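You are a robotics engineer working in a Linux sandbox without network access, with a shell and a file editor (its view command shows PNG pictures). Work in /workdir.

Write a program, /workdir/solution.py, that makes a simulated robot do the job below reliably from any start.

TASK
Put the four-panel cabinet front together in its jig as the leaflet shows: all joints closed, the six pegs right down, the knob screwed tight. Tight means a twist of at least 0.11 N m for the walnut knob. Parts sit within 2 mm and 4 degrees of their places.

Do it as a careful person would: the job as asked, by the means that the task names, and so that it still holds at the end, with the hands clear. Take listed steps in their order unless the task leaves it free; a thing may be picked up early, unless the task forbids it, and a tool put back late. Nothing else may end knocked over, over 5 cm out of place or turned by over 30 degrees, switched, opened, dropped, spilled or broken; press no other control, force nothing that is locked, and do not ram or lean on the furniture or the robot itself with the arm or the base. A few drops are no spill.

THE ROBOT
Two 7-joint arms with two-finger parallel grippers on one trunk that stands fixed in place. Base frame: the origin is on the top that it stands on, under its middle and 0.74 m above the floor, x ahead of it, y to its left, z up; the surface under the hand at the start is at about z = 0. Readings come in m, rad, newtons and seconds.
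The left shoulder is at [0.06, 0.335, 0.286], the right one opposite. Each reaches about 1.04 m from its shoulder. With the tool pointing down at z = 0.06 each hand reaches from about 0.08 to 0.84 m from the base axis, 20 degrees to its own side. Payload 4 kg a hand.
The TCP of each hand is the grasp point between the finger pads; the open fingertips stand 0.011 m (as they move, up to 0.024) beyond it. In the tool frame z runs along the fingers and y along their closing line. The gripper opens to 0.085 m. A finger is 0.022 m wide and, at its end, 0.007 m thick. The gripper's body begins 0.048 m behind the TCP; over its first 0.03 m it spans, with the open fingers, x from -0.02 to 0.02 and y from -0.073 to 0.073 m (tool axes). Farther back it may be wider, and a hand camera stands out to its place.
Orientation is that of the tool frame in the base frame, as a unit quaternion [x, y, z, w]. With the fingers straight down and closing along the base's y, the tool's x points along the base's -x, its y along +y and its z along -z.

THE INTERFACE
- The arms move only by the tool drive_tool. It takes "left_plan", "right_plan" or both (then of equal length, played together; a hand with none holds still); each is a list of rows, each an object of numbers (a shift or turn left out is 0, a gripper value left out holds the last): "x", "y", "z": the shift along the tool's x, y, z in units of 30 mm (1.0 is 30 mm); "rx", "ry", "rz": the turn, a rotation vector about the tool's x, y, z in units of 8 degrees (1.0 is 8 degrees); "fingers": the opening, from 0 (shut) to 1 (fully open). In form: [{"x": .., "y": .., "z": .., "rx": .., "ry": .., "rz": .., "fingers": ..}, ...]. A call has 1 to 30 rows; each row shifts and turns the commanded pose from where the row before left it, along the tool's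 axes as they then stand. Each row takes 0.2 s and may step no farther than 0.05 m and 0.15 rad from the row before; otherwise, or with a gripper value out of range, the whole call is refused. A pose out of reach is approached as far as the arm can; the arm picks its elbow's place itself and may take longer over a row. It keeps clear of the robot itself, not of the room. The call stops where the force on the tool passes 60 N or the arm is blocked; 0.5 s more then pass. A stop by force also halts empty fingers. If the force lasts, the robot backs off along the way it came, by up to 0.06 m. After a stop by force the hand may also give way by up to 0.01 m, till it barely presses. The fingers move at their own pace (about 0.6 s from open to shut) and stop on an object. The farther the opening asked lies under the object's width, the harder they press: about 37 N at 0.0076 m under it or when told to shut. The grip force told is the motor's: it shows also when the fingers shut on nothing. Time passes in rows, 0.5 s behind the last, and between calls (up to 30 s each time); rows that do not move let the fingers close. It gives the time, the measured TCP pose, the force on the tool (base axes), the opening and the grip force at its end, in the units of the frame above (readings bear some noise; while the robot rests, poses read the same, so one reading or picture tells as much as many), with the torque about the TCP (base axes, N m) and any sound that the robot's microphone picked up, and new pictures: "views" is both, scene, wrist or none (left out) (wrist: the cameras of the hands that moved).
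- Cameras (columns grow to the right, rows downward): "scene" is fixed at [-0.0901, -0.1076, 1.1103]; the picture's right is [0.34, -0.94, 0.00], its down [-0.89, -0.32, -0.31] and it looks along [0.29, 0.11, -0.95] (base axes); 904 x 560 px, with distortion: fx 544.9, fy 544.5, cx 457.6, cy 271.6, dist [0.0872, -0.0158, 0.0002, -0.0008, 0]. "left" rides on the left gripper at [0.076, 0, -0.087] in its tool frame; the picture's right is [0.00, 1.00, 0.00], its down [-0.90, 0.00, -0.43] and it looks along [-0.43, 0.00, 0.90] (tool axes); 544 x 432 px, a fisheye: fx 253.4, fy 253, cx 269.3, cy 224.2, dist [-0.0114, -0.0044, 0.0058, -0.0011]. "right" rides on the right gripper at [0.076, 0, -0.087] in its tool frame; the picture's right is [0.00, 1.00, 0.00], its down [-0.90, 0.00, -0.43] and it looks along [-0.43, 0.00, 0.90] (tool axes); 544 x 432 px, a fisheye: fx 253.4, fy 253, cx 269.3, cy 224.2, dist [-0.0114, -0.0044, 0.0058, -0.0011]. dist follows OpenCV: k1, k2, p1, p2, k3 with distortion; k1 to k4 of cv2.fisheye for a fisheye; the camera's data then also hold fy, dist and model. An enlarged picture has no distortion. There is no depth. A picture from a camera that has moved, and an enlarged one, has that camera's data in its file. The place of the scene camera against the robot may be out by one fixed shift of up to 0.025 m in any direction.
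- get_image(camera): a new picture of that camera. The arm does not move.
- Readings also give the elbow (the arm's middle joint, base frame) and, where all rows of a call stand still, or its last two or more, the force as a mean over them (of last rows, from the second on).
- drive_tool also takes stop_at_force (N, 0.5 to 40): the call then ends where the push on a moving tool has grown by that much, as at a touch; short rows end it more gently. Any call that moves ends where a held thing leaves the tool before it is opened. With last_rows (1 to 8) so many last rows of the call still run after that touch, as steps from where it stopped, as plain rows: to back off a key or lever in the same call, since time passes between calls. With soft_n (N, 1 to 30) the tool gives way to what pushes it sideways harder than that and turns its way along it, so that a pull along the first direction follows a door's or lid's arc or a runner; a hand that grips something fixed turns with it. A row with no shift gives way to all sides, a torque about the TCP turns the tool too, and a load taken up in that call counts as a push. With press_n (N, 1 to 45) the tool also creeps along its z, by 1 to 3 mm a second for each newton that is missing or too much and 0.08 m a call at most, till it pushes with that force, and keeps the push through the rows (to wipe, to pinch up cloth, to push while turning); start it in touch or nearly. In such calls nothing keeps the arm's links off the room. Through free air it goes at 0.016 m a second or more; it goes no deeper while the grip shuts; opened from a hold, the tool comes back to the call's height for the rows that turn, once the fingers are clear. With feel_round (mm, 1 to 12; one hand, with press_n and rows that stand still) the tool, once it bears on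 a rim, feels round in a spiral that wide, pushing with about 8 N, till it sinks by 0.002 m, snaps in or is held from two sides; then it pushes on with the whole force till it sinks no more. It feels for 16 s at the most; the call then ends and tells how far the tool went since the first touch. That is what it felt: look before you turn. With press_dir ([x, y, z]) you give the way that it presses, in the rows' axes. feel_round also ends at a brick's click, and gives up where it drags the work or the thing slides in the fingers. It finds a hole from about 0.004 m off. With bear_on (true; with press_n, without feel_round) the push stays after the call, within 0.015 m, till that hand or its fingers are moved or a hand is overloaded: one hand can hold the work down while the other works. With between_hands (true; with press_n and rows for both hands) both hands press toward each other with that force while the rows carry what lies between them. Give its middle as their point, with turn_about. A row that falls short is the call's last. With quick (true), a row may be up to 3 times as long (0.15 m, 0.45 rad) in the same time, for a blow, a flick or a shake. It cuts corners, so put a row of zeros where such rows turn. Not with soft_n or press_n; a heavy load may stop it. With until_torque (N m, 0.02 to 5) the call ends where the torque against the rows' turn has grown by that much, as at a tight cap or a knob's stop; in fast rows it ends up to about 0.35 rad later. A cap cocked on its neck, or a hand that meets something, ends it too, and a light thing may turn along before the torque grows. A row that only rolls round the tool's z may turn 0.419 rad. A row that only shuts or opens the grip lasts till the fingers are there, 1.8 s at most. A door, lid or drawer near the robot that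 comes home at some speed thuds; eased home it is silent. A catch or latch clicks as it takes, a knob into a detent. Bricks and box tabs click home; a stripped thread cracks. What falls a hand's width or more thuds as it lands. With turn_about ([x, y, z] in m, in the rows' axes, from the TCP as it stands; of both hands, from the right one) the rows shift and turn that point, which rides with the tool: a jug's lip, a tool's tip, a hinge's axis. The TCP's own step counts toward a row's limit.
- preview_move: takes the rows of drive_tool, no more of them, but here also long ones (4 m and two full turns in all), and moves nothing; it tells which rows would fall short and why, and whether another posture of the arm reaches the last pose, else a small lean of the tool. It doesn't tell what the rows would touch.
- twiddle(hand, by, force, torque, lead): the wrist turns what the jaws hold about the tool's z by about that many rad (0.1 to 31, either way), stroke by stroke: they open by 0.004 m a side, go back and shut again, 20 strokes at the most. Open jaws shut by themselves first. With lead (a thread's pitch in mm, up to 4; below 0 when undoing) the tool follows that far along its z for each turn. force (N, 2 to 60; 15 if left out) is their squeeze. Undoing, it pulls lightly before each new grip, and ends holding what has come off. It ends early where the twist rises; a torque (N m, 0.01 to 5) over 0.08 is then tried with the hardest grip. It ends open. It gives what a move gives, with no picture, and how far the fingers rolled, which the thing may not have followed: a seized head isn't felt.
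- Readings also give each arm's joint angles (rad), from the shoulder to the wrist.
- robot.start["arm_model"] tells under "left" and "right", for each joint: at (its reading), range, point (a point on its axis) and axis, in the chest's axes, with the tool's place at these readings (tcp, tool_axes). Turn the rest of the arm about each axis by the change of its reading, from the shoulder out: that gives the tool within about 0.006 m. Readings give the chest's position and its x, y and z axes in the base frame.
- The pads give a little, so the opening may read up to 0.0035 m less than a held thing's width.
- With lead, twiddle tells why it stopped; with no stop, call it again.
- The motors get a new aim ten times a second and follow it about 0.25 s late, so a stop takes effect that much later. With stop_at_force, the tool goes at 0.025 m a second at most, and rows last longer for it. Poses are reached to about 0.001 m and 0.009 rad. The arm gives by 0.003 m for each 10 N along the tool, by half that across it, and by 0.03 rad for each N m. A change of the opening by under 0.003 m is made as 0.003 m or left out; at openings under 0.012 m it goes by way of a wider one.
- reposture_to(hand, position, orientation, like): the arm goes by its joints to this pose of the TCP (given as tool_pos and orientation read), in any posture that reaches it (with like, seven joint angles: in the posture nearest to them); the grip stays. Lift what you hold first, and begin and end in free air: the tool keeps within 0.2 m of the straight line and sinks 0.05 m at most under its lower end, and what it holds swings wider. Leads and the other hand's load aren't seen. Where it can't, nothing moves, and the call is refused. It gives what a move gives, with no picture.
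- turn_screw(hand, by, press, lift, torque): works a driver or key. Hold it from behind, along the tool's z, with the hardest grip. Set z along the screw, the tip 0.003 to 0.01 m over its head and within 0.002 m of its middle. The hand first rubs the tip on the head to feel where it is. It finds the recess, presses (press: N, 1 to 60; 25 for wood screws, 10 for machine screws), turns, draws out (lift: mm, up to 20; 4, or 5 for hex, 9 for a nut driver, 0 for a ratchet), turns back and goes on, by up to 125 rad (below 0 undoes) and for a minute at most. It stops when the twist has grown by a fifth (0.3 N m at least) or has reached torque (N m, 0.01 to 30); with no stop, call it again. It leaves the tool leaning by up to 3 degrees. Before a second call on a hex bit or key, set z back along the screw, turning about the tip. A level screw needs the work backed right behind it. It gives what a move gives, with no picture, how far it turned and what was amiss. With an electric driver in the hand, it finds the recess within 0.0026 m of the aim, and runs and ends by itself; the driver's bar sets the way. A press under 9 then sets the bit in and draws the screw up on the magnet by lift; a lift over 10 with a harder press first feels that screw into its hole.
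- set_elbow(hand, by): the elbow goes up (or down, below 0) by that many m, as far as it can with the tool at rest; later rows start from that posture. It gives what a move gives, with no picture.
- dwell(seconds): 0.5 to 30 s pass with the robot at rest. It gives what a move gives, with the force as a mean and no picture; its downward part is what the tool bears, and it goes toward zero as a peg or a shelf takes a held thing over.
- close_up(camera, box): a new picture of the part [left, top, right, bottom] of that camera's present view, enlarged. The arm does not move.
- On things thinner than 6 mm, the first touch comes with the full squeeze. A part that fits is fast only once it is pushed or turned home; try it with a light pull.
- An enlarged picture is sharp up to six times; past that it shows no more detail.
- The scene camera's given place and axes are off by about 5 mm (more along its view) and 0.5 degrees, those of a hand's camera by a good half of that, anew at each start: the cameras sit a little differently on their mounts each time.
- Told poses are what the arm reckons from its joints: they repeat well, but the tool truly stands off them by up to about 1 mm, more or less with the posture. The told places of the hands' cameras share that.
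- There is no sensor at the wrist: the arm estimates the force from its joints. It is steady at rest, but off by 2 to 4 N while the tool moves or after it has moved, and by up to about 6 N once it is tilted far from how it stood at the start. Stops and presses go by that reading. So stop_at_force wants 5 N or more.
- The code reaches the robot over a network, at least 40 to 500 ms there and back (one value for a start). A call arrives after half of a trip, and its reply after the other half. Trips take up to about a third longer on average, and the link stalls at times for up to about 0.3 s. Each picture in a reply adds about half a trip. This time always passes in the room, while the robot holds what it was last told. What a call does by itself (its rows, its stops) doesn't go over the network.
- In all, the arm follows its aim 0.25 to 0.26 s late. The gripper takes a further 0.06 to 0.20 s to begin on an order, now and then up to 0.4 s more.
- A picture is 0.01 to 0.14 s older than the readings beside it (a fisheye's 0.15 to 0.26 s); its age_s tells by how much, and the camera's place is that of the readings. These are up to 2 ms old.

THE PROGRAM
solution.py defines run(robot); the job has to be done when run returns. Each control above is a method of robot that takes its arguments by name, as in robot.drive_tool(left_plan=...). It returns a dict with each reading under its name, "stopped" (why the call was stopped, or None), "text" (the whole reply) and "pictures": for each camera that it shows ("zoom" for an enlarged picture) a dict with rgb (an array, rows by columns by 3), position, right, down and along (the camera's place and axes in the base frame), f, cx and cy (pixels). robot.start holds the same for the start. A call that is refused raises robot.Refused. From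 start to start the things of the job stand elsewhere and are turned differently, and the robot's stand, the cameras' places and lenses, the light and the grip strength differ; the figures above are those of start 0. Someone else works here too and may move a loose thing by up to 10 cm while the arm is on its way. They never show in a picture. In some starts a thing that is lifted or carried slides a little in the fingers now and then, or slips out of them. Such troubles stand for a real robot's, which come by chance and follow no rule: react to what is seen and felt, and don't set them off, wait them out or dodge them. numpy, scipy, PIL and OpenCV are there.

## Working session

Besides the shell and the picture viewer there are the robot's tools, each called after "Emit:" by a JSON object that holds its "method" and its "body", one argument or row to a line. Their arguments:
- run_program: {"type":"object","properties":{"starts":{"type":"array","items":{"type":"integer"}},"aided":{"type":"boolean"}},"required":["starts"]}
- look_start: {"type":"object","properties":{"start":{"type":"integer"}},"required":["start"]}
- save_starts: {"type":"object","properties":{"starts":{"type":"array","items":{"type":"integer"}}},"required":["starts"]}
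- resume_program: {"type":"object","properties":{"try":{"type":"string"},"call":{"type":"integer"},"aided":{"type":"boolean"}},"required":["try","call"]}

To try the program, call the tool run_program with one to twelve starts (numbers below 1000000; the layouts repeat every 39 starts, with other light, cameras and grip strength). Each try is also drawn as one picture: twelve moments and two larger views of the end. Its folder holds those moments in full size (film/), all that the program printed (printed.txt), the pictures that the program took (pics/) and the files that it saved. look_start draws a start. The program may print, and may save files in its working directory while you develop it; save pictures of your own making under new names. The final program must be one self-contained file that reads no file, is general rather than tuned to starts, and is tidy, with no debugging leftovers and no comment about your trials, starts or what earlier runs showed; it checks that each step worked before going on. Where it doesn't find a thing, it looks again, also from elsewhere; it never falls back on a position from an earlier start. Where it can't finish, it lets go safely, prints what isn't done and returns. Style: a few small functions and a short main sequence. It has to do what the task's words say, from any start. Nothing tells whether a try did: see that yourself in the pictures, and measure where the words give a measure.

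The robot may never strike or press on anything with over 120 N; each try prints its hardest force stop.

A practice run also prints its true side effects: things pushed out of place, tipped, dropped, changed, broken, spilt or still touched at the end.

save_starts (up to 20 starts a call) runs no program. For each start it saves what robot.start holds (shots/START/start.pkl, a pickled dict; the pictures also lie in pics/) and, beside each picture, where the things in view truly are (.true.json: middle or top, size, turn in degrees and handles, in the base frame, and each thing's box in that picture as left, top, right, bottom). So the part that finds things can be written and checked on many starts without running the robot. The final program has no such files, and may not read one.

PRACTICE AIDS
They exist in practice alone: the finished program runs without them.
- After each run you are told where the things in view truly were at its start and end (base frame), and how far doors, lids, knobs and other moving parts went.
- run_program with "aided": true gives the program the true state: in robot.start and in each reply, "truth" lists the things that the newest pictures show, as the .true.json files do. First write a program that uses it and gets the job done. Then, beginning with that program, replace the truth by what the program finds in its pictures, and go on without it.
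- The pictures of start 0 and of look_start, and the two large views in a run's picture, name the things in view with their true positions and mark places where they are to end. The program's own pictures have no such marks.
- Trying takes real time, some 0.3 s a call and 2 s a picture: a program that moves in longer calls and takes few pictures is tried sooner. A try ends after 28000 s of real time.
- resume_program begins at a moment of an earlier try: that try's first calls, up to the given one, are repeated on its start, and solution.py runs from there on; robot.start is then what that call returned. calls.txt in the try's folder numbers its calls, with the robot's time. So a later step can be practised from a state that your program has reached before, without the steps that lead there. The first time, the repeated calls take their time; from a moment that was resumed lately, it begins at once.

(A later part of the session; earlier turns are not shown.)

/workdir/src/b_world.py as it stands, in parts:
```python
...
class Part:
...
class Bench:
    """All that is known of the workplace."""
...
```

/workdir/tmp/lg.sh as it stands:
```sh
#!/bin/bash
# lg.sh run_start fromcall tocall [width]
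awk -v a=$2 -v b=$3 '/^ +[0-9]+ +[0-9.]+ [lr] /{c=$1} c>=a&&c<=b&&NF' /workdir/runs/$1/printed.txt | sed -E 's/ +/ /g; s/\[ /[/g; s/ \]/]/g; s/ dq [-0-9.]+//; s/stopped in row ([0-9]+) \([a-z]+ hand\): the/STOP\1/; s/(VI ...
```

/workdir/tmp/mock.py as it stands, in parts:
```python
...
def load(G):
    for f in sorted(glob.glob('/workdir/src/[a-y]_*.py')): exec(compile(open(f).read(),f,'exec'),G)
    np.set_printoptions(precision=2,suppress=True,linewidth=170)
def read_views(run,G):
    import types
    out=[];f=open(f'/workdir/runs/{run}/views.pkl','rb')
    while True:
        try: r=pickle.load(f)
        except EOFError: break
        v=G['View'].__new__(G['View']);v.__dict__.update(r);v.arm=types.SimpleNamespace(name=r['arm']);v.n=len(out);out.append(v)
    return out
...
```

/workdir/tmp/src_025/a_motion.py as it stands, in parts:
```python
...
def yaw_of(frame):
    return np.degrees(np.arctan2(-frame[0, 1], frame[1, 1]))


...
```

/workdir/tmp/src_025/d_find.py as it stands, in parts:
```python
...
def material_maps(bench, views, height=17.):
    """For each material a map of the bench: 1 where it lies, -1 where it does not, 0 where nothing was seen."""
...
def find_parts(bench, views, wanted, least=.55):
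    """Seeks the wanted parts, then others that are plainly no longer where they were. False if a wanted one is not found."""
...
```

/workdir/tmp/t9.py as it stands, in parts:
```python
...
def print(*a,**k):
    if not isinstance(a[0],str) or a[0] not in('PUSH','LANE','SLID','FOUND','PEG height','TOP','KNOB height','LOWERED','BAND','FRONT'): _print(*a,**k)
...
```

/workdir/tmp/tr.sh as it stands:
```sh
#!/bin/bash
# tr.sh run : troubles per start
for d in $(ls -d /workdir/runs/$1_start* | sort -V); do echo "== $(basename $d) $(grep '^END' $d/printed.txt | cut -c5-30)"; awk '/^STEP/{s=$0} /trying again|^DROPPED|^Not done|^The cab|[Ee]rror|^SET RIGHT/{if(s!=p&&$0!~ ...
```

Emit:
{"method": "run_program", "body": {
  "starts": [321,236,256,399,402,405,406,408,409,411,412,421],
  "aided": true
}}

```text
start 321: the program ran to its end; ended at 1097 s after 480 calls; force stops 0; side effects: none; picture: runs/026_start321/film.png
truly, at the start (base frame, m): plain stile middle [0.36, 0.103, 0.01], turned 1.0 degrees; knob stile middle [0.358, 0.172, 0.014], turned 2.0 degrees; end rail middle [0.117, 0.207, 0.01], turned -122.0 degrees; double-grooved rail middle [0.483, 0.262, 0.01], turned -99.0 degrees; end rail middle [0.274, 0.357, 0.01], turned 86.0 degrees; muntin bar middle [0.405, -0.324, 0.01], turned -98.0 degrees; raised panel middle [0.341, -0.349, 0.01], turned -88.0 degrees; raised panel middle [0.117, -0.223, 0.01], turned -102.0 degrees; muntin bar middle [0.616, -0.403, 0.01], turned -106.0 degrees; raised panel middle [0.327, -0.468, 0.01], turned -83.0 degrees; raised panel middle [0.218, -0.473, 0.01], turned -90.0 degrees; draw peg middle [0.47, -0.312, 0.029], turned -91.0 degrees; draw peg middle [0.469, -0.347, 0.029], turned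 -91.0 degrees; draw peg middle [0.469, -0.382, 0.029], turned -91.0 degrees; draw peg middle [0.468, -0.417, 0.029], turned -91.0 degrees; draw peg middle [0.467, -0.452, 0.029], turned -91.0 degrees
truly, at the end (base frame, m): plain stile middle [0.422, -0.098, 0.022], turned -90.0 degrees; knob stile middle [0.285, -0.098, 0.026], turned 90.0 degrees; end rail middle [0.353, -0.212, 0.022], turned 90.0 degrees; double-grooved rail middle [0.353, -0.098, 0.022], turned -90.0 degrees; end rail middle [0.353, 0.016, 0.022], turned -90.0 degrees; muntin bar middle [0.353, -0.041, 0.022], turned -90.0 degrees; raised panel middle [0.384, -0.155, 0.022], turned 90.0 degrees; raised panel middle [0.321, -0.155, 0.022], turned -90.0 degrees; muntin bar middle [0.353, -0.155, 0.022], turned -90.0 degrees; raised panel middle [0.385, -0.041, 0.022], turned 89.0 degrees; raised panel middle [0.321, -0.041, 0.022], turned 90.0 degrees; draw peg middle [0.416, -0.212, 0.035], turned -56.0 degrees; draw peg middle [0.416, -0.098, 0.035], turned -81.0 degrees; draw peg middle [0.417, 0.016, 0.035], turned -59.0 degrees; draw peg middle [0.29, 0.016, 0.035], turned -56.0 degrees; draw peg middle [0.291, -0.098, 0.035], turned -10.0 degrees

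start 236: the program ran to its end; ended at 1071 s after 453 calls; force stops 0; side effects: none; picture: runs/026_start236/film.png
truly, at the start (base frame, m): plain stile middle [0.187, 0.136, 0.01], turned -163.0 degrees; knob stile middle [0.504, 0.203, 0.014], turned -179.0 degrees; end rail middle [0.485, 0.326, 0.01], turned -152.0 degrees; double-grooved rail middle [0.426, 0.141, 0.01], turned -99.0 degrees; end rail middle [0.251, 0.321, 0.01], turned -12.0 degrees; muntin bar middle [0.487, -0.605, 0.01], turned -96.0 degrees; raised panel middle [0.326, -0.323, 0.01], turned -87.0 degrees; raised panel middle [0.207, -0.34, 0.01], turned -68.0 degrees; muntin bar middle [0.22, -0.562, 0.01], turned 24.0 degrees; raised panel middle [0.333, -0.455, 0.01], turned -87.0 degrees; raised panel middle [0.228, -0.466, 0.01], turned -98.0 degrees; draw peg middle [0.409, -0.329, 0.029], turned -90.0 degrees; draw peg middle [0.409, -0.364, 0.029], turned -90.0 degrees; draw peg middle [0.409, -0.399, 0.029], turned -90.0 degrees; draw peg middle [0.409, -0.434, 0.029], turned -90.0 degrees; draw peg middle [0.409, -0.469, 0.029], turned -90.0 degrees
truly, at the end (base frame, m): plain stile middle [0.422, -0.098, 0.022], turned -90.0 degrees; knob stile middle [0.285, -0.099, 0.026], turned 90.0 degrees; end rail middle [0.353, 0.016, 0.022], turned -90.0 degrees; double-grooved rail middle [0.353, -0.098, 0.022], turned -90.0 degrees; end rail middle [0.353, -0.212, 0.022], turned 90.0 degrees; muntin bar middle [0.353, -0.155, 0.022], turned -89.0 degrees; raised panel middle [0.384, -0.155, 0.022], turned 91.0 degrees; raised panel middle [0.321, -0.155, 0.022], turned 91.0 degrees; muntin bar middle [0.353, -0.041, 0.022], turned 90.0 degrees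; raised panel middle [0.384, -0.041, 0.022], turned 90.0 degrees; raised panel middle [0.321, -0.041, 0.022], turned 90.0 degrees; draw peg middle [0.416, -0.212, 0.035], turned -57.0 degrees; draw peg middle [0.416, -0.098, 0.035], turned -56.0 degrees; draw peg middle [0.416, 0.016, 0.035], turned -56.0 degrees; draw peg middle [0.29, 0.015, 0.035], turned 11.0 degrees; draw peg middle [0.29, -0.099, 0.035], turned 11.0 degrees

start 256: the program ran to its end; ended at 1102 s after 468 calls; force stops 0; side effects: none; picture: runs/026_start256/film.png
truly, at the start (base frame, m): plain stile middle [0.506, -0.213, 0.01], turned -88.0 degrees; knob stile middle [0.115, 0.063, 0.014], turned -83.0 degrees; end rail middle [0.308, 0.059, 0.01], turned -79.0 degrees; double-grooved rail middle [0.339, 0.237, 0.01], turned 0.0 degrees; end rail middle [0.234, 0.28, 0.01], turned -30.0 degrees; muntin bar middle [0.398, -0.425, 0.01], turned -95.0 degrees; raised panel middle [0.33, -0.423, 0.01], turned -94.0 degrees; raised panel middle [0.214, -0.447, 0.01], turned -111.0 degrees; muntin bar middle [0.47, -0.685, 0.01], turned -131.0 degrees; raised panel middle [0.39, -0.566, 0.01], turned -98.0 degrees; raised panel middle [0.284, -0.58, 0.01], turned -114.0 degrees; draw peg middle [0.472, -0.409, 0.029], turned -86.0 degrees; draw peg middle [0.475, -0.444, 0.029], turned -86.0 degrees; draw peg middle [0.477, -0.479, 0.029], turned -86.0 degrees; draw peg middle [0.48, -0.514, 0.029], turned -86.0 degrees; draw peg middle [0.483, -0.548, 0.029], turned -86.0 degrees
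truly, at the end (base frame, m): plain stile middle [0.422, -0.198, 0.022], turned -90.0 degrees; knob stile middle [0.285, -0.198, 0.026], turned 90.0 degrees; end rail middle [0.353, -0.084, 0.022], turned -90.0 degrees; double-grooved rail middle [0.353, -0.198, 0.022], turned -90.0 degrees; end rail middle [0.353, -0.312, 0.022], turned 90.0 degrees; muntin bar middle [0.353, -0.141, 0.022], turned 90.0 degrees; raised panel middle [0.321, -0.141, 0.022], turned 90.0 degrees; raised panel middle [0.321, -0.255, 0.022], turned 90.0 degrees; muntin bar middle [0.353, -0.255, 0.022], turned -90.0 degrees; raised panel middle [0.385, -0.141, 0.022], turned 89.0 degrees; raised panel middle [0.384, -0.255, 0.022], turned -90.0 degrees; draw peg middle [0.416, -0.312, 0.035], turned -79.0 degrees; draw peg middle [0.416, -0.198, 0.035], turned -33.0 degrees; draw peg middle [0.417, -0.084, 0.035], turned -32.0 degrees; draw peg middle [0.291, -0.084, 0.035], turned 11.0 degrees; draw peg middle [0.29, -0.198, 0.035], turned -10.0 degrees

start 399: the program ran to its end; ended at 1106 s after 464 calls; force stops 0; side effects: none; picture: runs/026_start399/film.png
truly, at the start (base frame, m): plain stile middle [0.36, 0.103, 0.01], turned 1.0 degrees; knob stile middle [0.358, 0.172, 0.014], turned 2.0 degrees; end rail middle [0.117, 0.207, 0.01], turned -122.0 degrees; double-grooved rail middle [0.483, 0.262, 0.01], turned -99.0 degrees; end rail middle [0.274, 0.357, 0.01], turned 86.0 degrees; muntin bar middle [0.405, -0.324, 0.01], turned -98.0 degrees; raised panel middle [0.341, -0.349, 0.01], turned -88.0 degrees; raised panel middle [0.117, -0.223, 0.01], turned -102.0 degrees; muntin bar middle [0.616, -0.404, 0.01], turned -106.0 degrees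; raised panel middle [0.327, -0.468, 0.01], turned -83.0 degrees; raised panel middle [0.218, -0.473, 0.01], turned -90.0 degrees; draw peg middle [0.47, -0.312, 0.029], turned -91.0 degrees; draw peg middle [0.469, -0.347, 0.029], turned -91.0 degrees; draw peg middle [0.469, -0.382, 0.029], turned -91.0 degrees; draw peg middle [0.468, -0.417, 0.029], turned -91.0 degrees; draw peg middle [0.467, -0.452, 0.029], turned -91.0 degrees
truly, at the end (base frame, m): plain stile middle [0.422, -0.098, 0.022], turned -90.0 degrees; knob stile middle [0.285, -0.098, 0.026], turned 90.0 degrees; end rail middle [0.353, -0.212, 0.022], turned 90.0 degrees; double-grooved rail middle [0.353, -0.098, 0.022], turned -90.0 degrees; end rail middle [0.353, 0.015, 0.022], turned -90.0 degrees; muntin bar middle [0.353, -0.041, 0.022], turned -90.0 degrees; raised panel middle [0.384, -0.155, 0.022], turned 90.0 degrees; raised panel middle [0.321, -0.155, 0.022], turned -90.0 degrees; muntin bar middle [0.353, -0.155, 0.022], turned -90.0 degrees; raised panel middle [0.384, -0.041, 0.022], turned 90.0 degrees; raised panel middle [0.321, -0.042, 0.022], turned 90.0 degrees; draw peg middle [0.417, -0.212, 0.035], turned -57.0 degrees; draw peg middle [0.416, -0.098, 0.035], turned -56.0 degrees; draw peg middle [0.416, 0.016, 0.035], turned -56.0 degrees; draw peg middle [0.291, 0.016, 0.035], turned -33.0 degrees; draw peg middle [0.29, -0.098, 0.035], turned -11.0 degrees

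start 402: the program ran to its end; ended at 1083 s after 502 calls; force stops 0; side effects: none; picture: runs/026_start402/film.png
truly, at the start (base frame, m): plain stile middle [0.416, 0.303, 0.01], turned -10.0 degrees; knob stile middle [0.341, 0.376, 0.014], turned -1.0 degrees; end rail middle [0.182, 0.479, 0.01], turned -92.0 degrees; double-grooved rail middle [0.649, 0.347, 0.01], turned 169.0 degrees; end rail middle [0.341, 0.5, 0.01], turned -154.0 degrees; muntin bar middle [0.21, -0.401, 0.01], turned -125.0 degrees; raised panel middle [0.351, -0.134, 0.01], turned -92.0 degrees; raised panel middle [0.184, -0.148, 0.01], turned -89.0 degrees; muntin bar middle [0.539, -0.354, 0.01], turned -53.0 degrees; raised panel middle [0.345, -0.253, 0.01], turned -87.0 degrees; raised panel middle [0.197, -0.271, 0.01], turned -117.0 degrees; draw peg middle [0.431, -0.091, 0.029], turned -92.0 degrees; draw peg middle [0.43, -0.126, 0.029], turned -92.0 degrees; draw peg middle [0.428, -0.161, 0.029], turned -92.0 degrees; draw peg middle [0.427, -0.196, 0.029], turned -92.0 degrees; draw peg middle [0.425, -0.231, 0.029], turned -92.0 degrees
truly, at the end (base frame, m): plain stile middle [0.422, 0.102, 0.022], turned -90.0 degrees; knob stile middle [0.285, 0.102, 0.026], turned 90.0 degrees; end rail middle [0.353, -0.012, 0.022], turned 90.0 degrees; double-grooved rail middle [0.354, 0.102, 0.022], turned 90.0 degrees; end rail middle [0.354, 0.216, 0.022], turned -90.0 degrees; muntin bar middle [0.353, 0.045, 0.022], turned -90.0 degrees; raised panel middle [0.384, 0.045, 0.022], turned -90.0 degrees; raised panel middle [0.384, 0.159, 0.022], turned -90.0 degrees; muntin bar middle [0.353, 0.159, 0.022], turned 90.0 degrees; raised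 panel middle [0.321, 0.159, 0.022], turned -90.0 degrees; raised panel middle [0.321, 0.045, 0.022], turned -90.0 degrees; draw peg middle [0.416, -0.012, 0.035], turned -76.0 degrees; draw peg middle [0.416, 0.102, 0.035], turned -56.0 degrees; draw peg middle [0.417, 0.216, 0.035], turned -56.0 degrees; draw peg middle [0.291, 0.216, 0.035], turned -79.0 degrees; draw peg middle [0.291, 0.102, 0.035], turned -56.0 degrees

start 405: the program ran to its end; ended at 1037 s after 448 calls; force stops 0; side effects: none; picture: runs/026_start405/film.png
truly, at the start (base frame, m): plain stile middle [0.365, 0.188, 0.01], turned 13.0 degrees; knob stile middle [0.29, 0.465, 0.014], turned 21.0 degrees; end rail middle [0.301, 0.284, 0.01], turned -96.0 degrees; double-grooved rail middle [0.485, 0.296, 0.01], turned -96.0 degrees; end rail middle [0.514, 0.389, 0.01], turned -85.0 degrees; muntin bar middle [0.55, -0.339, 0.01], turned -76.0 degrees; raised panel middle [0.346, -0.282, 0.01], turned -78.0 degrees; raised panel middle [0.146, -0.238, 0.01], turned -106.0 degrees; muntin bar middle [0.432, -0.563, 0.01], turned 52.0 degrees; raised panel middle [0.364, -0.4, 0.01], turned -88.0 degrees; raised panel middle [0.215, -0.436, 0.01], turned -64.0 degrees; draw peg middle [0.43, -0.253, 0.029], turned -78.0 degrees; draw peg middle [0.437, -0.287, 0.029], turned -78.0 degrees; draw peg middle [0.444, -0.321, 0.029], turned -78.0 degrees; draw peg middle [0.451, -0.356, 0.029], turned -78.0 degrees; draw peg middle [0.458, -0.39, 0.029], turned -78.0 degrees
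truly, at the end (base frame, m): plain stile middle [0.422, -0.048, 0.022], turned -90.0 degrees; knob stile middle [0.285, -0.047, 0.026], turned 90.0 degrees; end rail middle [0.353, -0.162, 0.022], turned 90.0 degrees; double-grooved rail middle [0.353, -0.048, 0.022], turned -90.0 degrees; end rail middle [0.354, 0.066, 0.022], turned -90.0 degrees; muntin bar middle [0.353, -0.104, 0.022], turned 90.0 degrees; raised panel middle [0.384, -0.105, 0.022], turned 90.0 degrees; raised panel middle [0.321, -0.104, 0.022], turned -90.0 degrees; muntin bar middle [0.353, 0.009, 0.022], turned 90.0 degrees; raised panel middle [0.384, 0.009, 0.022], turned 90.0 degrees; raised panel middle [0.321, 0.01, 0.022], turned 90.0 degrees; draw peg middle [0.416, -0.162, 0.035], turned -61.0 degrees; draw peg middle [0.416, -0.048, 0.035], turned -56.0 degrees; draw peg middle [0.416, 0.066, 0.035], turned -37.0 degrees; draw peg middle [0.291, 0.066, 0.035], turned 11.0 degrees; draw peg middle [0.29, -0.048, 0.035], turned 11.0 degrees

start 406: the program ran to its end; ended at 1345 s after 471 calls; force stops 0; side effects: none; picture: runs/026_start406/film.png
truly, at the start (base frame, m): plain stile middle [0.374, 0.014, 0.01], turned -2.0 degrees; knob stile middle [0.372, 0.189, 0.014], turned -103.0 degrees; end rail middle [0.129, -0.061, 0.01], turned 126.0 degrees; double-grooved rail middle [0.607, 0.172, 0.01], turned 129.0 degrees; end rail middle [0.167, 0.2, 0.01], turned 103.0 degrees; muntin bar middle [0.219, -0.649, 0.01], turned -10.0 degrees; raised panel middle [0.331, -0.444, 0.01], turned -80.0 degrees; raised panel middle [0.173, -0.42, 0.01], turned -120.0 degrees; muntin bar middle [0.575, -0.489, 0.01], turned 55.0 degrees; raised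 panel middle [0.337, -0.563, 0.01], turned -90.0 degrees; raised panel middle [0.232, -0.549, 0.01], turned -90.0 degrees; draw peg middle [0.451, -0.443, 0.029], turned -103.0 degrees; draw peg middle [0.444, -0.477, 0.029], turned -103.0 degrees; draw peg middle [0.436, -0.511, 0.029], turned -103.0 degrees; draw peg middle [0.429, -0.546, 0.029], turned -103.0 degrees; draw peg middle [0.421, -0.58, 0.029], turned -103.0 degrees
truly, at the end (base frame, m): plain stile middle [0.422, -0.198, 0.022], turned -90.0 degrees; knob stile middle [0.285, -0.198, 0.026], turned 90.0 degrees; end rail middle [0.353, -0.084, 0.022], turned -90.0 degrees; double-grooved rail middle [0.353, -0.198, 0.022], turned 90.0 degrees; end rail middle [0.353, -0.312, 0.022], turned 90.0 degrees; muntin bar middle [0.353, -0.141, 0.022], turned 90.0 degrees; raised panel middle [0.321, -0.141, 0.022], turned 90.0 degrees; raised panel middle [0.321, -0.254, 0.022], turned 90.0 degrees; muntin bar middle [0.353, -0.255, 0.022], turned -90.0 degrees; raised panel middle [0.384, -0.254, 0.022], turned -90.0 degrees; raised panel middle [0.384, -0.141, 0.022], turned 90.0 degrees; draw peg middle [0.417, -0.312, 0.035], turned -101.0 degrees; draw peg middle [0.417, -0.198, 0.035], turned -59.0 degrees; draw peg middle [0.417, -0.084, 0.035], turned -56.0 degrees; draw peg middle [0.29, -0.084, 0.035], turned 34.0 degrees; draw peg middle [0.29, -0.198, 0.035], turned -32.0 degrees

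start 408: the program ran to its end; ended at 1308 s after 536 calls; force stops 0; side effects: none; picture: runs/026_start408/film.png
truly, at the start (base frame, m): plain stile middle [0.373, 0.203, 0.01], turned 0.0 degrees; knob stile middle [0.295, 0.276, 0.014], turned -5.0 degrees; end rail middle [0.335, 0.384, 0.01], turned -65.0 degrees; double-grooved rail middle [0.553, 0.428, 0.01], turned -125.0 degrees; end rail middle [0.26, 0.508, 0.01], turned -111.0 degrees; muntin bar middle [0.4, -0.233, 0.01], turned -97.0 degrees; raised panel middle [0.332, -0.243, 0.01], turned -80.0 degrees; raised panel middle [0.152, -0.229, 0.01], turned -59.0 degrees; muntin bar middle [0.295, -0.5, 0.01], turned 119.0 degrees; raised panel middle [0.376, -0.366, 0.01], turned -102.0 degrees; raised panel middle [0.173, -0.359, 0.01], turned -84.0 degrees; draw peg middle [0.493, -0.185, 0.029], turned -96.0 degrees; draw peg middle [0.489, -0.22, 0.029], turned -96.0 degrees; draw peg middle [0.486, -0.255, 0.029], turned -96.0 degrees; draw peg middle [0.482, -0.29, 0.029], turned -96.0 degrees; draw peg middle [0.478, -0.324, 0.029], turned -96.0 degrees
truly, at the end (base frame, m): plain stile middle [0.422, 0.001, 0.022], turned -90.0 degrees; knob stile middle [0.285, 0.002, 0.026], turned 90.0 degrees; end rail middle [0.354, 0.116, 0.022], turned -90.0 degrees; double-grooved rail middle [0.353, 0.002, 0.022], turned -90.0 degrees; end rail middle [0.353, -0.112, 0.022], turned 90.0 degrees; muntin bar middle [0.353, 0.059, 0.022], turned -91.0 degrees; raised panel middle [0.385, 0.059, 0.022], turned -91.0 degrees; raised panel middle [0.321, 0.059, 0.022], turned 90.0 degrees; muntin bar middle [0.353, -0.055, 0.022], turned 90.0 degrees; raised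 panel middle [0.384, -0.055, 0.022], turned -90.0 degrees; raised panel middle [0.321, -0.055, 0.022], turned 90.0 degrees; draw peg middle [0.417, -0.112, 0.035], turned -79.0 degrees; draw peg middle [0.416, 0.001, 0.035], turned -89.0 degrees; draw peg middle [0.416, 0.115, 0.035], turned -57.0 degrees; draw peg middle [0.291, 0.116, 0.035], turned -35.0 degrees; draw peg middle [0.291, 0.002, 0.035], turned -33.0 degrees

start 409: the program ran to its end; ended at 1120 s after 518 calls; force stops 0; side effects: none; picture: runs/026_start409/film.png
truly, at the start (base frame, m): plain stile middle [0.316, 0.353, 0.01], turned -12.0 degrees; knob stile middle [0.167, 0.111, 0.014], turned -99.0 degrees; end rail middle [0.392, 0.544, 0.01], turned -95.0 degrees; double-grooved rail middle [0.562, 0.41, 0.01], turned -93.0 degrees; end rail middle [0.309, 0.467, 0.01], turned -85.0 degrees; muntin bar middle [0.112, -0.15, 0.01], turned 82.0 degrees; raised panel middle [0.396, -0.136, 0.01], turned -92.0 degrees; raised panel middle [0.235, -0.137, 0.01], turned -106.0 degrees; muntin bar middle [0.394, -0.258, 0.01], turned -96.0 degrees; raised panel middle [0.328, -0.261, 0.01], turned -99.0 degrees; raised panel middle [0.214, -0.275, 0.01], turned -90.0 degrees; draw peg middle [0.464, -0.13, 0.029], turned -88.0 degrees; draw peg middle [0.466, -0.165, 0.029], turned -88.0 degrees; draw peg middle [0.467, -0.2, 0.029], turned -88.0 degrees; draw peg middle [0.468, -0.235, 0.029], turned -88.0 degrees; draw peg middle [0.469, -0.27, 0.029], turned -88.0 degrees
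truly, at the end (base frame, m): plain stile middle [0.422, 0.102, 0.022], turned -90.0 degrees; knob stile middle [0.285, 0.103, 0.026], turned 90.0 degrees; end rail middle [0.353, -0.012, 0.022], turned 90.0 degrees; double-grooved rail middle [0.353, 0.102, 0.022], turned -90.0 degrees; end rail middle [0.353, 0.216, 0.022], turned -90.0 degrees; muntin bar middle [0.353, 0.159, 0.022], turned -90.0 degrees; raised panel middle [0.385, 0.045, 0.022], turned -89.0 degrees; raised panel middle [0.384, 0.159, 0.022], turned -90.0 degrees; muntin bar middle [0.353, 0.045, 0.022], turned -89.0 degrees; raised panel middle [0.321, 0.159, 0.022], turned -90.0 degrees; raised panel middle [0.322, 0.045, 0.022], turned -89.0 degrees; draw peg middle [0.417, -0.012, 0.035], turned -101.0 degrees; draw peg middle [0.417, 0.102, 0.035], turned -59.0 degrees; draw peg middle [0.416, 0.216, 0.035], turned -56.0 degrees; draw peg middle [0.291, 0.217, 0.035], turned -35.0 degrees; draw peg middle [0.291, 0.102, 0.035], turned -33.0 degrees

start 411: the program ran to its end; ended at 1113 s after 499 calls; force stops 0; side effects: none; picture: runs/026_start411/film.png
truly, at the start (base frame, m): plain stile middle [0.314, 0.262, 0.01], turned 2.0 degrees; knob stile middle [0.512, 0.407, 0.014], turned 6.0 degrees; end rail middle [0.252, 0.366, 0.01], turned 102.0 degrees; double-grooved rail middle [0.632, 0.296, 0.01], turned 64.0 degrees; end rail middle [0.27, 0.489, 0.01], turned 93.0 degrees; muntin bar middle [0.403, -0.242, 0.01], turned -97.0 degrees; raised panel middle [0.342, -0.235, 0.01], turned -90.0 degrees; raised panel middle [0.126, -0.181, 0.01], turned -86.0 degrees; muntin bar middle [0.199, -0.442, 0.01], turned 83.0 degrees; raised panel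 middle [0.378, -0.352, 0.01], turned -88.0 degrees; raised panel middle [0.289, -0.419, 0.01], turned -107.0 degrees; draw peg middle [0.482, -0.212, 0.029], turned -96.0 degrees; draw peg middle [0.479, -0.247, 0.029], turned -96.0 degrees; draw peg middle [0.475, -0.281, 0.029], turned -96.0 degrees; draw peg middle [0.472, -0.316, 0.029], turned -96.0 degrees; draw peg middle [0.468, -0.351, 0.029], turned -96.0 degrees
truly, at the end (base frame, m): plain stile middle [0.422, 0.001, 0.022], turned -90.0 degrees; knob stile middle [0.285, 0.002, 0.026], turned 90.0 degrees; end rail middle [0.353, -0.112, 0.022], turned 90.0 degrees; double-grooved rail middle [0.353, 0.002, 0.022], turned 90.0 degrees; end rail middle [0.353, 0.116, 0.022], turned -90.0 degrees; muntin bar middle [0.353, 0.059, 0.022], turned -90.0 degrees; raised panel middle [0.384, 0.059, 0.022], turned -90.0 degrees; raised panel middle [0.321, 0.059, 0.022], turned -90.0 degrees; muntin bar middle [0.353, -0.055, 0.022], turned -90.0 degrees; raised panel middle [0.384, -0.055, 0.022], turned 90.0 degrees; raised panel middle [0.321, -0.055, 0.022], turned -90.0 degrees; draw peg middle [0.417, -0.113, 0.035], turned -100.0 degrees; draw peg middle [0.417, 0.001, 0.035], turned -95.0 degrees; draw peg middle [0.416, 0.115, 0.035], turned -34.0 degrees; draw peg middle [0.291, 0.116, 0.035], turned -34.0 degrees; draw peg middle [0.29, 0.002, 0.035], turned -34.0 degrees

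start 412: the program ran to its end; ended at 1082 s after 640 calls; force stops 0; side effects: none; picture: runs/026_start412/film.png
truly, at the start (base frame, m): plain stile middle [0.506, -0.213, 0.01], turned -88.0 degrees; knob stile middle [0.115, 0.063, 0.014], turned -83.0 degrees; end rail middle [0.308, 0.059, 0.01], turned -79.0 degrees; double-grooved rail middle [0.339, 0.237, 0.01], turned 0.0 degrees; end rail middle [0.234, 0.28, 0.01], turned -30.0 degrees; muntin bar middle [0.398, -0.425, 0.01], turned -95.0 degrees; raised panel middle [0.33, -0.423, 0.01], turned -94.0 degrees; raised panel middle [0.214, -0.447, 0.01], turned -111.0 degrees; muntin bar middle [0.47, -0.685, 0.01], turned -131.0 degrees; raised panel middle [0.39, -0.566, 0.01], turned -98.0 degrees; raised panel middle [0.284, -0.58, 0.01], turned -114.0 degrees; draw peg middle [0.472, -0.409, 0.029], turned -86.0 degrees; draw peg middle [0.475, -0.444, 0.029], turned -86.0 degrees; draw peg middle [0.477, -0.479, 0.029], turned -86.0 degrees; draw peg middle [0.48, -0.514, 0.029], turned -86.0 degrees; draw peg middle [0.483, -0.548, 0.029], turned -86.0 degrees
truly, at the end (base frame, m): plain stile middle [0.506, -0.213, 0.01], turned -88.0 degrees; knob stile middle [0.115, 0.063, 0.014], turned -83.0 degrees; end rail middle [0.308, 0.059, 0.01], turned -79.0 degrees; double-grooved rail middle [0.339, 0.237, 0.01], turned 0.0 degrees; end rail middle [0.234, 0.28, 0.01], turned -30.0 degrees; muntin bar middle [0.398, -0.425, 0.01], turned -95.0 degrees; raised panel middle [0.33, -0.423, 0.01], turned -94.0 degrees; raised panel middle [0.214, -0.447, 0.01], turned -111.0 degrees; muntin bar middle [0.47, -0.685, 0.01], turned -131.0 degrees; raised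 panel middle [0.39, -0.566, 0.01], turned -98.0 degrees; raised panel middle [0.284, -0.58, 0.01], turned -114.0 degrees; draw peg middle [0.472, -0.409, 0.029], turned -86.0 degrees; draw peg middle [0.475, -0.444, 0.029], turned -86.0 degrees; draw peg middle [0.477, -0.479, 0.029], turned -86.0 degrees; draw peg middle [0.48, -0.514, 0.029], turned -86.0 degrees; draw peg middle [0.483, -0.548, 0.029], turned -86.0 degrees

start 421: the program ran to its end; ended at 1118 s after 459 calls; force stops 0; side effects: none; picture: runs/026_start421/film.png
truly, at the start (base frame, m): plain stile middle [0.373, 0.314, 0.01], turned 4.0 degrees; knob stile middle [0.169, 0.421, 0.014], turned 176.0 degrees; end rail middle [0.168, 0.178, 0.01], turned 15.0 degrees; double-grooved rail middle [0.487, 0.438, 0.01], turned 41.0 degrees; end rail middle [0.244, 0.548, 0.01], turned -148.0 degrees; muntin bar middle [0.568, -0.274, 0.01], turned 58.0 degrees; raised panel middle [0.355, -0.13, 0.01], turned -89.0 degrees; raised panel middle [0.15, -0.119, 0.01], turned -118.0 degrees; muntin bar middle [0.416, -0.403, 0.01], turned 9.0 degrees; raised panel middle [0.376, -0.262, 0.01], turned -80.0 degrees; raised panel middle [0.271, -0.259, 0.01], turned -71.0 degrees; draw peg middle [0.449, -0.104, 0.029], turned -81.0 degrees; draw peg middle [0.454, -0.139, 0.029], turned -81.0 degrees; draw peg middle [0.46, -0.174, 0.029], turned -81.0 degrees; draw peg middle [0.465, -0.208, 0.029], turned -81.0 degrees; draw peg middle [0.47, -0.243, 0.029], turned -81.0 degrees
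truly, at the end (base frame, m): plain stile middle [0.422, 0.102, 0.022], turned -90.0 degrees; knob stile middle [0.285, 0.102, 0.026], turned 90.0 degrees; end rail middle [0.353, -0.012, 0.022], turned 90.0 degrees; double-grooved rail middle [0.354, 0.102, 0.022], turned 90.0 degrees; end rail middle [0.354, 0.216, 0.022], turned -90.0 degrees; muntin bar middle [0.353, 0.045, 0.022], turned 90.0 degrees; raised panel middle [0.384, 0.045, 0.022], turned -90.0 degrees; raised panel middle [0.384, 0.159, 0.022], turned -90.0 degrees; muntin bar middle [0.353, 0.159, 0.022], turned 90.0 degrees; raised panel middle [0.321, 0.159, 0.022], turned -90.0 degrees; raised panel middle [0.321, 0.046, 0.022], turned 90.0 degrees; draw peg middle [0.417, -0.012, 0.035], turned -56.0 degrees; draw peg middle [0.417, 0.102, 0.035], turned -56.0 degrees; draw peg middle [0.417, 0.216, 0.035], turned -57.0 degrees; draw peg middle [0.291, 0.216, 0.035], turned -35.0 degrees; draw peg middle [0.291, 0.102, 0.035], turned -32.0 degrees
```

```bash
cd /workdir; tmp/tr.sh 026; tmp/lg.sh 026_start412 0 110 200
```

```text
== 026_start236 clock 1070.8 calls 453 cpu
    The cabinet front is together.
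== 026_start256 clock 1101.5 calls 468 cpu
 [install call 219 clock 442.1 muntin -57]
    the muntin was not between the fingers
    The cabinet front is together.
== 026_start321 clock 1096.3 calls 480 cpu
 [install call 108 clock 214.4 end rail 114]
    the end rail slipped out of the fingers
 [install call 263 clock 536.7 panel 57]
    the panel slipped out of the fingers
    The cabinet front is together.
== 026_start399 clock 1105.8 calls 464 cpu
 [install call 224 clock 478.9 muntin -57]
    the muntin was not between the fingers
    The cabinet front is together.
== 026_start402 clock 1083.1 calls 502 cpu
 [drive_peg call 361 clock 662.9]
    a peg did not go right down
    The cabinet front is together.
== 026_start405 clock 1037.1 calls 448 cpu
    The cabinet front is together.
== 026_start406 clock 1344.5 calls 471 cpu
    The cabinet front is together.
== 026_start408 clock 1307.8 calls 536 cpu
 [install call 271 clock 571.3 panel -57]
    the panel had to be drawn clear
 [screw_knob call 450 clock 965.5]
    the knob slipped out of the fingers
x2    the fallen knob had to be drawn clear
    SET RIGHT knob
    The cabinet front is together.
== 026_start409 clock 1120.0 calls 518 cpu
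 [install call 125 clock 219.3 end rail -114]
    the end rail slipped out of the fingers
    the end rail was not between the fingers
    SET RIGHT rail
 [install call 336 clock 611.9 knob stile 0]
    the knob stile slipped out of the fingers
    The cabinet front is together.
== 026_start411 clock 1112.6 calls 499 cpu
 [install call 126 clock 233.3 end rail -114]
    the end rail was not between the fingers
    The cabinet front is together.
== 026_start412 clock 1081.5 calls 640 cpu
 [look_round call 0 clock 0]
x11    not all the parts are to be found
    Not done, because not all the parts are to be found. Not fitted: stile, stile, rail, rail, rail, muntin, munti
== 026_start421 clock 1117.8 calls 459 cpu
    The cabinet front is together.
 VIEW 0 call 0 run/run
 VIEW 1 call 0 run/run
STEP look_round call 0 clock 0
 2 8.3 l move park n32 to [380. 560. 400.] err [-0.6 -0.2 0.2] [1. 0. 0.] w 85.3 F [1.3 -0.6 2.2] 
 3 14.1 r move travel n26 to [523.8 -561. 283.] err [0.5 0. 0.8] [0. 6. 2.] w 85.3 F [-0.4 -0.9 0.3] 
 VIEW 2 looks
 5 16.9 r move travel n 6 to [273.8 -561. 283.] err [0.9 0.7 -0.2] [0. -2. 4.] w 85.3 F [-1. -0.5 -0.4] 
 VIEW 3 looks
 7 19.3 r move travel n 8 to [213.8 -261. 283.] err [0.1 -0.4 -0.7] [-4. -4. 2.] w 85.3 F [-0.3 1.3 -1.3] 
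 VIEW 4 looks
 9 22.8 r move travel n13 to [325. -104.8 203.] err [1. -0. -0.4] [-3. -0. -0.] w 85.3 F [0.8 0.7 -1.1] 
 VIEW 5 looks
 11 24.8 r move travel n 6 to [291.1 -117.1 133.] err [0.38 -0.08 0.2] [2. 4. 1.] w 85.3 F [1.1 0.8 0.1] 
 VIEW 6 looks
 13 26.9 r move travel n 6 to [328.8 -71. 213.] err [0.5 0.5 0.5] [2. -4. -4.] w 85.3 F [1.8 1.2 -0.5] 
 VIEW 7 looks
 15 31.1 r REPOSTURE [0.07 0.41 -0.93 1.86 0.38 1.06 -1.16] -> [0.62 0. 0. 2.36 -0. 0.78 -0.62] got [0.53 0. -0.1 2.36 0.01 0.78 -0.63] 
 16 31.9 r move travel n 1 to [238.8 -201. 173.] err [-0.2 -0.1 -0.9] [2. 6. -0.] w 85.3 F [1.2 2.5 -1.4] 
 VIEW 8 looks
 18 33.5 r move travel n 4 to [328.8 -331. 213.] err [0.8 -1.3 -0.6] [8. 2. 2.] w 85.3 F [0.8 0.5 -1.2] 
 VIEW 9 looks
 20 35.7 r move travel n 7 to [291.1 -284.9 133.] err [-0.32 1.38 -0.4] [-4. 0. 0.] w 85.3 F [0.9 -0.1 -1.] 
 VIEW 10 looks
 22 37.8 r move travel n 6 to [325. -297.2 203.] err [0.3 0.7 0.6] [3. -6. -3.] w 85.3 F [0.7 2.2 -0.7] 
 VIEW 11 looks
 24 42.5 r move park n19 to [380. -617.9 400.] err [-1. -0.02 0.9] [-3. 1. 1.] w 85.3 F [0.9 0.2 -1.4] 
 25 46.5 l move travel n17 to [523.8 162.1 283.] err [0.1 -0.02 -0.6] [0. 0. 0.] w 85.3 F [-0.6 0.8 1.8] 
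 VIEW 12 looks
 27 48.7 l move travel n 6 to [273.8 162.1 283.] err [-0.4 0.48 0.4] [-2. -2. 2.] w 85.3 F [0.7 -0.1 1.7] 
 VIEW 13 looks
 29 51.4 l move travel n 9 to [213.8 -137.9 283.] err [-0.8 -0.32 0.1] [-0. -2. -2.] w 85.3 F [-0.3 2.4 2.6] 
 VIEW 14 looks
 31 54.9 l move travel n13 to [321.6 -294.1 203.] err [0.63 -0.54 -0.3] [3. 6. 0.] w 85.3 F [-0.1 1.3 1.1] 
 VIEW 15 looks
 33 57.1 l move travel n 7 to [287.7 -281.7 133.] err [-0.42 -0.21 0.4] [2. 1. -1.] w 85.3 F [1.1 1.1 2.2] 
 VIEW 16 looks
 35 59.1 l move travel n 6 to [235.3 -197.9 113.] err [-0.42 0.28 0.1] [-6. -2. -2.] w 85.3 F [0.2 0.4 0.7] 
 VIEW 17 looks
 37 61.2 l move travel n 5 to [325. -67.7 213.] err [0.02 0.05 0.1] [0. -2. 2.] w 85.3 F [0.6 0.2 2.3] 
 VIEW 18 looks
 39 63.2 l move travel n 6 to [287.6 -113.9 133.] err [0.14 -0.27 0.] [4. 0. 1.] w 85.3 F [0.1 1.5 0.9] 
 VIEW 19 looks
 41 65.6 l move travel n 7 to [321.5 -101.7 203.] err [0.03 -0.04 0.] [-4. 1. 6.] w 85.3 F [0.3 0.4 1.5] 
 VIEW 20 looks
 43 73.5 l move travel n19 to [573.8 111.6 283.] err [-0.2 0.77 0.5] [-2. 4. 0.] w 85.3 F [1.1 -0.7 1.8] 
 VIEW 21 looks
 45 75.8 l move travel n 7 to [323.8 111.6 283.] err [-0.3 -0.33 -0.8] [6. -6. -4.] w 85.3 F [1.1 1. 2.2] 
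 VIEW 22 looks
 47 79.2 l move travel n 9 to [263.8 -188.4 283.] err [1. 0.37 0.4] [-2. -0. 2.] w 85.3 F [0.9 1.1 1.4] 
 VIEW 23 looks
 49 85.1 l move park n22 to [380. 560. 400.] err [1.6 -0.2 0.8] [-0. 0. -3.] w 85.3 F [2. -1.4 1.7] 
 50 87.4 r move travel n 8 to [573.8 -508.4 283.] err [0.7 0.07 0.3] [-6. 2. 2.] w 85.3 F [0.3 0.2 -1.3] 
 VIEW 24 looks
 52 89.6 r move travel n 7 to [323.8 -508.4 283.] err [-0.7 0.77 -0.1] [2. -4. -6.] w 85.3 F [0.8 0.2 -0.9] 
 VIEW 25 looks
 54 92.2 r move travel n 8 to [263.8 -208.4 283.] err [-0. 0.47 -0.3] [-2. -2. -2.] w 85.3 F [0.2 0.7 -2.2] 
 VIEW 26 looks
not all the parts are to be found; trying again
 56 100.2 r move travel n12 to [523.8 -558.4 283.] err [1.1 1.37 0.] [0. -2. 2.] w 85.3 F [1.9 -0.1 -1.1] 
 VIEW 27 looks
 58 102.9 r move travel n 6 to [273.8 -558.4 283.] err [-0.2 -1.03 0.2] [0. -2. 2.] w 85.3 F [0.1 1.4 -2.2] 
 VIEW 28 looks
 60 105.3 r move travel n 8 to [213.8 -258.4 283.] err [-0.1 0.07 0.2] [-2. -0. -2.] w 85.3 F [0.6 -0.8 -1.] 
 VIEW 29 looks
 62 109.5 r move travel n11 to [321.4 -102.2 203.] err [-1.12 -0.54 0.1] [7. 4. -3.] w 85.3 F [0. 0.6 -1.9] 
 VIEW 30 looks
 64 111.6 r move travel n 6 to [287.5 -114.5 133.] err [-0.83 -0.04 0.5] [-1. 3. 4.] w 85.3 F [-0.6 0.8 -1.4] 
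 VIEW 31 looks
 66 113.9 r move travel n 6 to [325.1 -68.3 213.] err [0.07 -0.41 1.] [0. 0. 0.] w 85.3 F [0.3 0.2 -1.6] 
 VIEW 32 looks
 68 115.8 r move travel n 4 to [235.2 -198.4 173.] err [0.06 -0.23 0.3] [-4. -2. 2.] w 85.3 F [1.1 0. -1.7] 
 VIEW 33 looks
 70 118.2 r move travel n 4 to [325.3 -328.3 213.] err [-0.24 1.29 -0.2] [2. 2. -4.] w 85.3 F [0. 0. 0.] 
 VIEW 34 looks
 72 121.0 r move travel n 6 to [287.6 -282.2 133.] err [0.32 -0.58 -0.5] [1. -2. 0.] w 85.3 F [0.4 1. 0.2] 
 VIEW 35 looks
 74 125.5 r REPOSTURE [-0.56 0.23 -0.87 2.39 0.3 0.62 0.24] -> [0.13 0.04 0. 2.2 -0. 0.91 1.44] got [0.05 0.04 -0.08 2.19 0. 0.91 1.44] 
 75 126.3 r move travel n 1 to [321.5 -294.6 203.] err [0.05 0.26 -0.9] [-1. 1. -0.] w 85.3 F [0.1 0. -1.4] 
 VIEW 36 looks
 77 130.8 r move park n18 to [380. -618. 400.] err [-1.4 -1.26 -0.3] [5. -4. -4.] w 85.3 F [1.7 1.4 -2.] 
 78 135.2 l move travel n15 to [523.8 162. 283.] err [-0.5 0.24 -0.4] [-2. -0. 6.] w 85.3 F [-0.4 0.6 1.8] 
 VIEW 37 looks
 80 137.9 l move travel n 6 to [273.8 162. 283.] err [0.1 -0.06 -0.4] [2. -0. 2.] w 85.3 F [0.5 -0.5 1.8] 
 VIEW 38 looks
 82 140.6 l move travel n 9 to [213.8 -138. 283.] err [-0.2 -0.26 -0.4] [6. 2. -2.] w 85.3 F [0.6 1.4 0.6] 
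 VIEW 39 looks
 84 143.9 l move travel n12 to [321.5 -294.2 203.] err [0.11 0.13 -0.8] [1. -4. -3.] w 85.3 F [0.4 1.3 1.9] 
 VIEW 40 looks
 86 146.3 l move travel n 7 to [287.6 -281.9 133.] err [-0.21 -0.41 0.2] [-1. 2. 0.] w 85.3 F [-0.3 -0.2 1.2] 
 VIEW 41 looks
 88 148.7 l move travel n 7 to [235.3 -198. 113.] err [0.33 -0.06 -0.4] [-2. -0. 4.] w 85.3 F [-0.1 -0.4 2.3] 
 VIEW 42 looks
 90 150.9 l move travel n 6 to [325.2 -68. 213.] err [-0.25 0.36 -0.4] [-0. -0. -4.] w 85.3 F [0.3 0. 1.4] 
 VIEW 43 looks
 92 153.1 l move travel n 7 to [287.6 -114.1 133.] err [-0.06 -0.67 -0.] [-0. 4. -0.] w 85.3 F [0.4 1.7 1.2] 
 VIEW 44 looks
 94 155.1 l move travel n 6 to [321.5 -101.8 203.] err [-0.05 0.23 0.2] [1. -1. -3.] w 85.3 F [-0.7 0. 2.5] 
 VIEW 45 looks
 96 162.7 l move travel n18 to [573.8 111.9 283.] err [-0.8 0.92 -0.5] [-2. -2. 0.] w 85.3 F [-0.4 -0.1 1.5] 
 VIEW 46 looks
 98 164.9 l move travel n 7 to [323.8 111.9 283.] err [-1.6 0.02 -0.8] [2. -4. 2.] w 85.3 F [0.6 1.8 1.7] 
 VIEW 47 looks
 100 168.1 l move travel n 8 to [263.8 -188.1 283.] err [1.4 0.82 2.] [-4. 6. 2.] w 85.3 F [0. 0.6 0.9] 
 VIEW 48 looks
 102 173.8 l move park n21 to [380. 560. 400.] err [0.5 -1.3 1.6] [2. -6. -5.] w 85.3 F [1.7 -0.3 3.] 
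 103 176.2 r move travel n 8 to [573.8 -508.1 283.] err [0.2 1.72 -1.3] [-4. 8. 4.] w 85.3 F [0.8 1.4 -0.6] 
 VIEW 49 looks
 105 178.5 r move travel n 7 to [323.8 -508.1 283.] err [-0.5 -0.08 -1.1] [2. -6. -2.] w 85.3 F [0.5 -1. -1.6] 
 VIEW 50 looks
 107 181.1 r move travel n 8 to [263.8 -208.1 283.] err [-0.7 -0.08 -1.] [2. -6. 2.] w 85.3 F [0.1 0. -1.7] 
 VIEW 51 looks
not all the parts are to be found; trying again
 109 189.3 r move travel n12 to [523.8 -558.1 283.] err [0.3 0.92 0.8] [-2. -2. 0.] w 85.3 F [-0.8 0.7 -1.8] 
 VIEW 52 looks
```

```bash
cd /workdir && sed -n 38,70p tmp/mock.py; cat tmp/t48.py | head -30; cat tmp/vw.py
```

```text
    import types
    out=[];f=open(f'/workdir/runs/{run}/views.pkl','rb')
    while True:
        try: r=pickle.load(f)
        except EOFError: break
        v=G['View'].__new__(G['View']);v.__dict__.update(r);v.arm=types.SimpleNamespace(name=r['arm']);v.n=len(out);out.append(v)
    return out
def rgb_at(v,P):
    import cv2
    return cv2.remap(v.picture['rgb'],v.pixels(P).astype(np.float32),None,cv2.INTER_LINEAR)[...,::-1].copy()
def true_parts(s,G):
    from truth import truth
    pose=G['pose'];out=[]
    for t in truth(s%39):
        n=t['name'];k=[k for k in('stile','rail','muntin','panel','peg') if k in n][0]
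        out.append(G['Part'](k,pose(t['centre'][0]*1000,t['centre'][1]*1000,8*(k=='peg'),t['yaw']+90*(k=='rail')),n))
    return out
def bench_of(v,G):
    b=G['Bench'](None,[],G['Part']('jig',v.jig),v.leaflet,[G['Part'](k,f,n,fit) for k,n,f,fit in v.parts]);v.arm.tint=v.tint;v.arm.jig=v.armjig
    return b
def things(v): return v.truth['things'] if isinstance(v.truth,dict) else v.truth or []
def centred(v,b,kind,G):
    """the part of this kind nearest to the picture's middle"""
    c=[p for p in b.parts if p.kind==kind];h,w=v.picture['rgb'].shape[:2]
    return min(c,key=lambda p:np.linalg.norm(v.pixels(p.frame[:3,3])-[w/2,h/2]))
import sys;sys.path.insert(0,'tmp');from mock import *
load(globals())
def B(v):
    b=Bench(None,[],Part('jig',v.jig),v.leaflet,[Part(k,f,n,fitted=fit) for k,n,f,fit in v.parts]);v.arm.tint=v.tint;v.arm.jig=v.armjig;return b
rows=[];_bm=best_match
def best_match(H,kind):
    s,f=_bm(H,kind);H2=H.copy();H2[covered(Part(kind,f),8)]=-1;print('  next',_bm(H2,kind)[0])
    c=int((b.jig.frame[1,3]-MAP_Y[0])/3);rows.append(cv2.resize(H[75:180,c-62:c+62][::-1,::-1]*127+128,None,fx=2.5,fy=2.5,interpolation=0));return s,f
for run,n0,kind in (('020_start246',54,'muntin'),('019_start93',61,'muntin'),('020_start221',83,'knob'),('019_start71',115,'knob')):
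    V=read_views(run,globals())
    vs=[v for v in V[n0:n0+13] if v.picture.get('model')=='fisheye'];b=B(vs[0]);t=time.time()
    p=min(b.loose(kind),key=lambda p:norm((p.frame-b.jig.frame)[:2,3]))
    print(find_on_top(b,vs,p),p.frame[:3,3],time.time()-t)
    for k in ('rail','panel','stile'): print('   ',k,end=' ');find_on_top(b,vs,Part(k));rows.pop()
cv2.imwrite('tmp/a.jpg',np.hstack(rows))
"""vw.py out run:n run:n ... : montage of views"""
import sys;sys.path.insert(0,'tmp');from mock import *
load(globals())
ims=[];C={}
for a in sys.argv[2:]:
    r,ns=a.split(':')
    V=C.setdefault(r,None) or read_views(r,globals());C[r]=V
    for n in ns.split(','):
        v=V[int(n)];im=v.picture['rgb'][...,::-1];h,w=im.shape[:2];s=min(600/w,450/h)
        im=cv2.resize(im,None,fx=s,fy=s,interpolation=cv2.INTER_AREA);o=np.zeros((450,600,3),np.uint8);o[:im.shape[0],:im.shape[1]]=im
        cv2.putText(o,f'{r} v{v.n} {v.tag[:40]}',(4,14),0,.45,(0,255,255),1);ims.append(o)
c=2 if len(ims)<=4 else 3
while len(ims)%c: ims.append(ims[0]*0)
cv2.imwrite(sys.argv[1],np.vstack([np.hstack(ims[i:i+c]) for i in range(0,len(ims),c)]))
```

```bash
cd /workdir && cat > tmp/t50.py <<'E'
import sys;sys.path.insert(0,'tmp');from mock import *
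load(globals())
run=sys.argv[1]
V=read_views(run,globals())
vs=[v for v in V[2:int(sys.argv[2])] if v.picture.get('model')=='fisheye']
last=V[int(sys.argv[2])]
b=Bench(None,[],Part('jig',last.jig),last.leaflet,[])
for v in vs: v.arm.tint=v.tint
counts = {'stile': 2, 'rail': 3, 'muntin': 2, 'panel': 4, 'rack': 1, 'knob': 1}
b.parts = [Part(kind) for kind, count in counts.items() for _ in range(count)]
_bm=best_match
def best_match(H,kind):
    s,f=_bm(H,kind);print(kind,round(s,2),f[:2,3],yaw_of(f));return s,f
print(find_parts(b,vs,b.parts,.2))
M=material_maps(b,vs)
im=np.dstack([M['dark'],M['pine'],M['walnut']])*127+128
cv2.imwrite('tmp/a.jpg',cv2.resize(im[::-1,::-1],None,fx=2.6,fy=2.6,interpolation=0))
E
python3 tmp/t50.py 026_start412 27; python3 tmp/vw.py tmp/b.jpg 026_start412:2,3,4,12,13,14
```

```text
stile 0.74 [ 507. -207.] 92.0
stile 0.53 [123.  60.] 96.00000000000001
rail 0.91 [342. 237.] 92.0
rail 0.84 [234. 279.] 59.99999999999999
rail 0.8 [312.  60.] 12.0
muntin 0.85 [ 399. -426.] 88.0
muntin 0.81 [ 471. -684.] 48.00000000000001
panel 0.96 [ 288. -579.] 68.0
panel 0.96 [ 333. -423.] 88.0
panel 0.94 [ 390. -564.] 84.0
panel 0.93 [ 219. -444.] 72.0
rack 0.93 [ 480. -495.] 94.0
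knob 0.94 [ 327. -687.] 0.0
True[ WARN:0@12.700] global loadsave.cpp:1063 imwrite_ Unsupported depth image for selected encoder is fallbacked to CV_8U.
```

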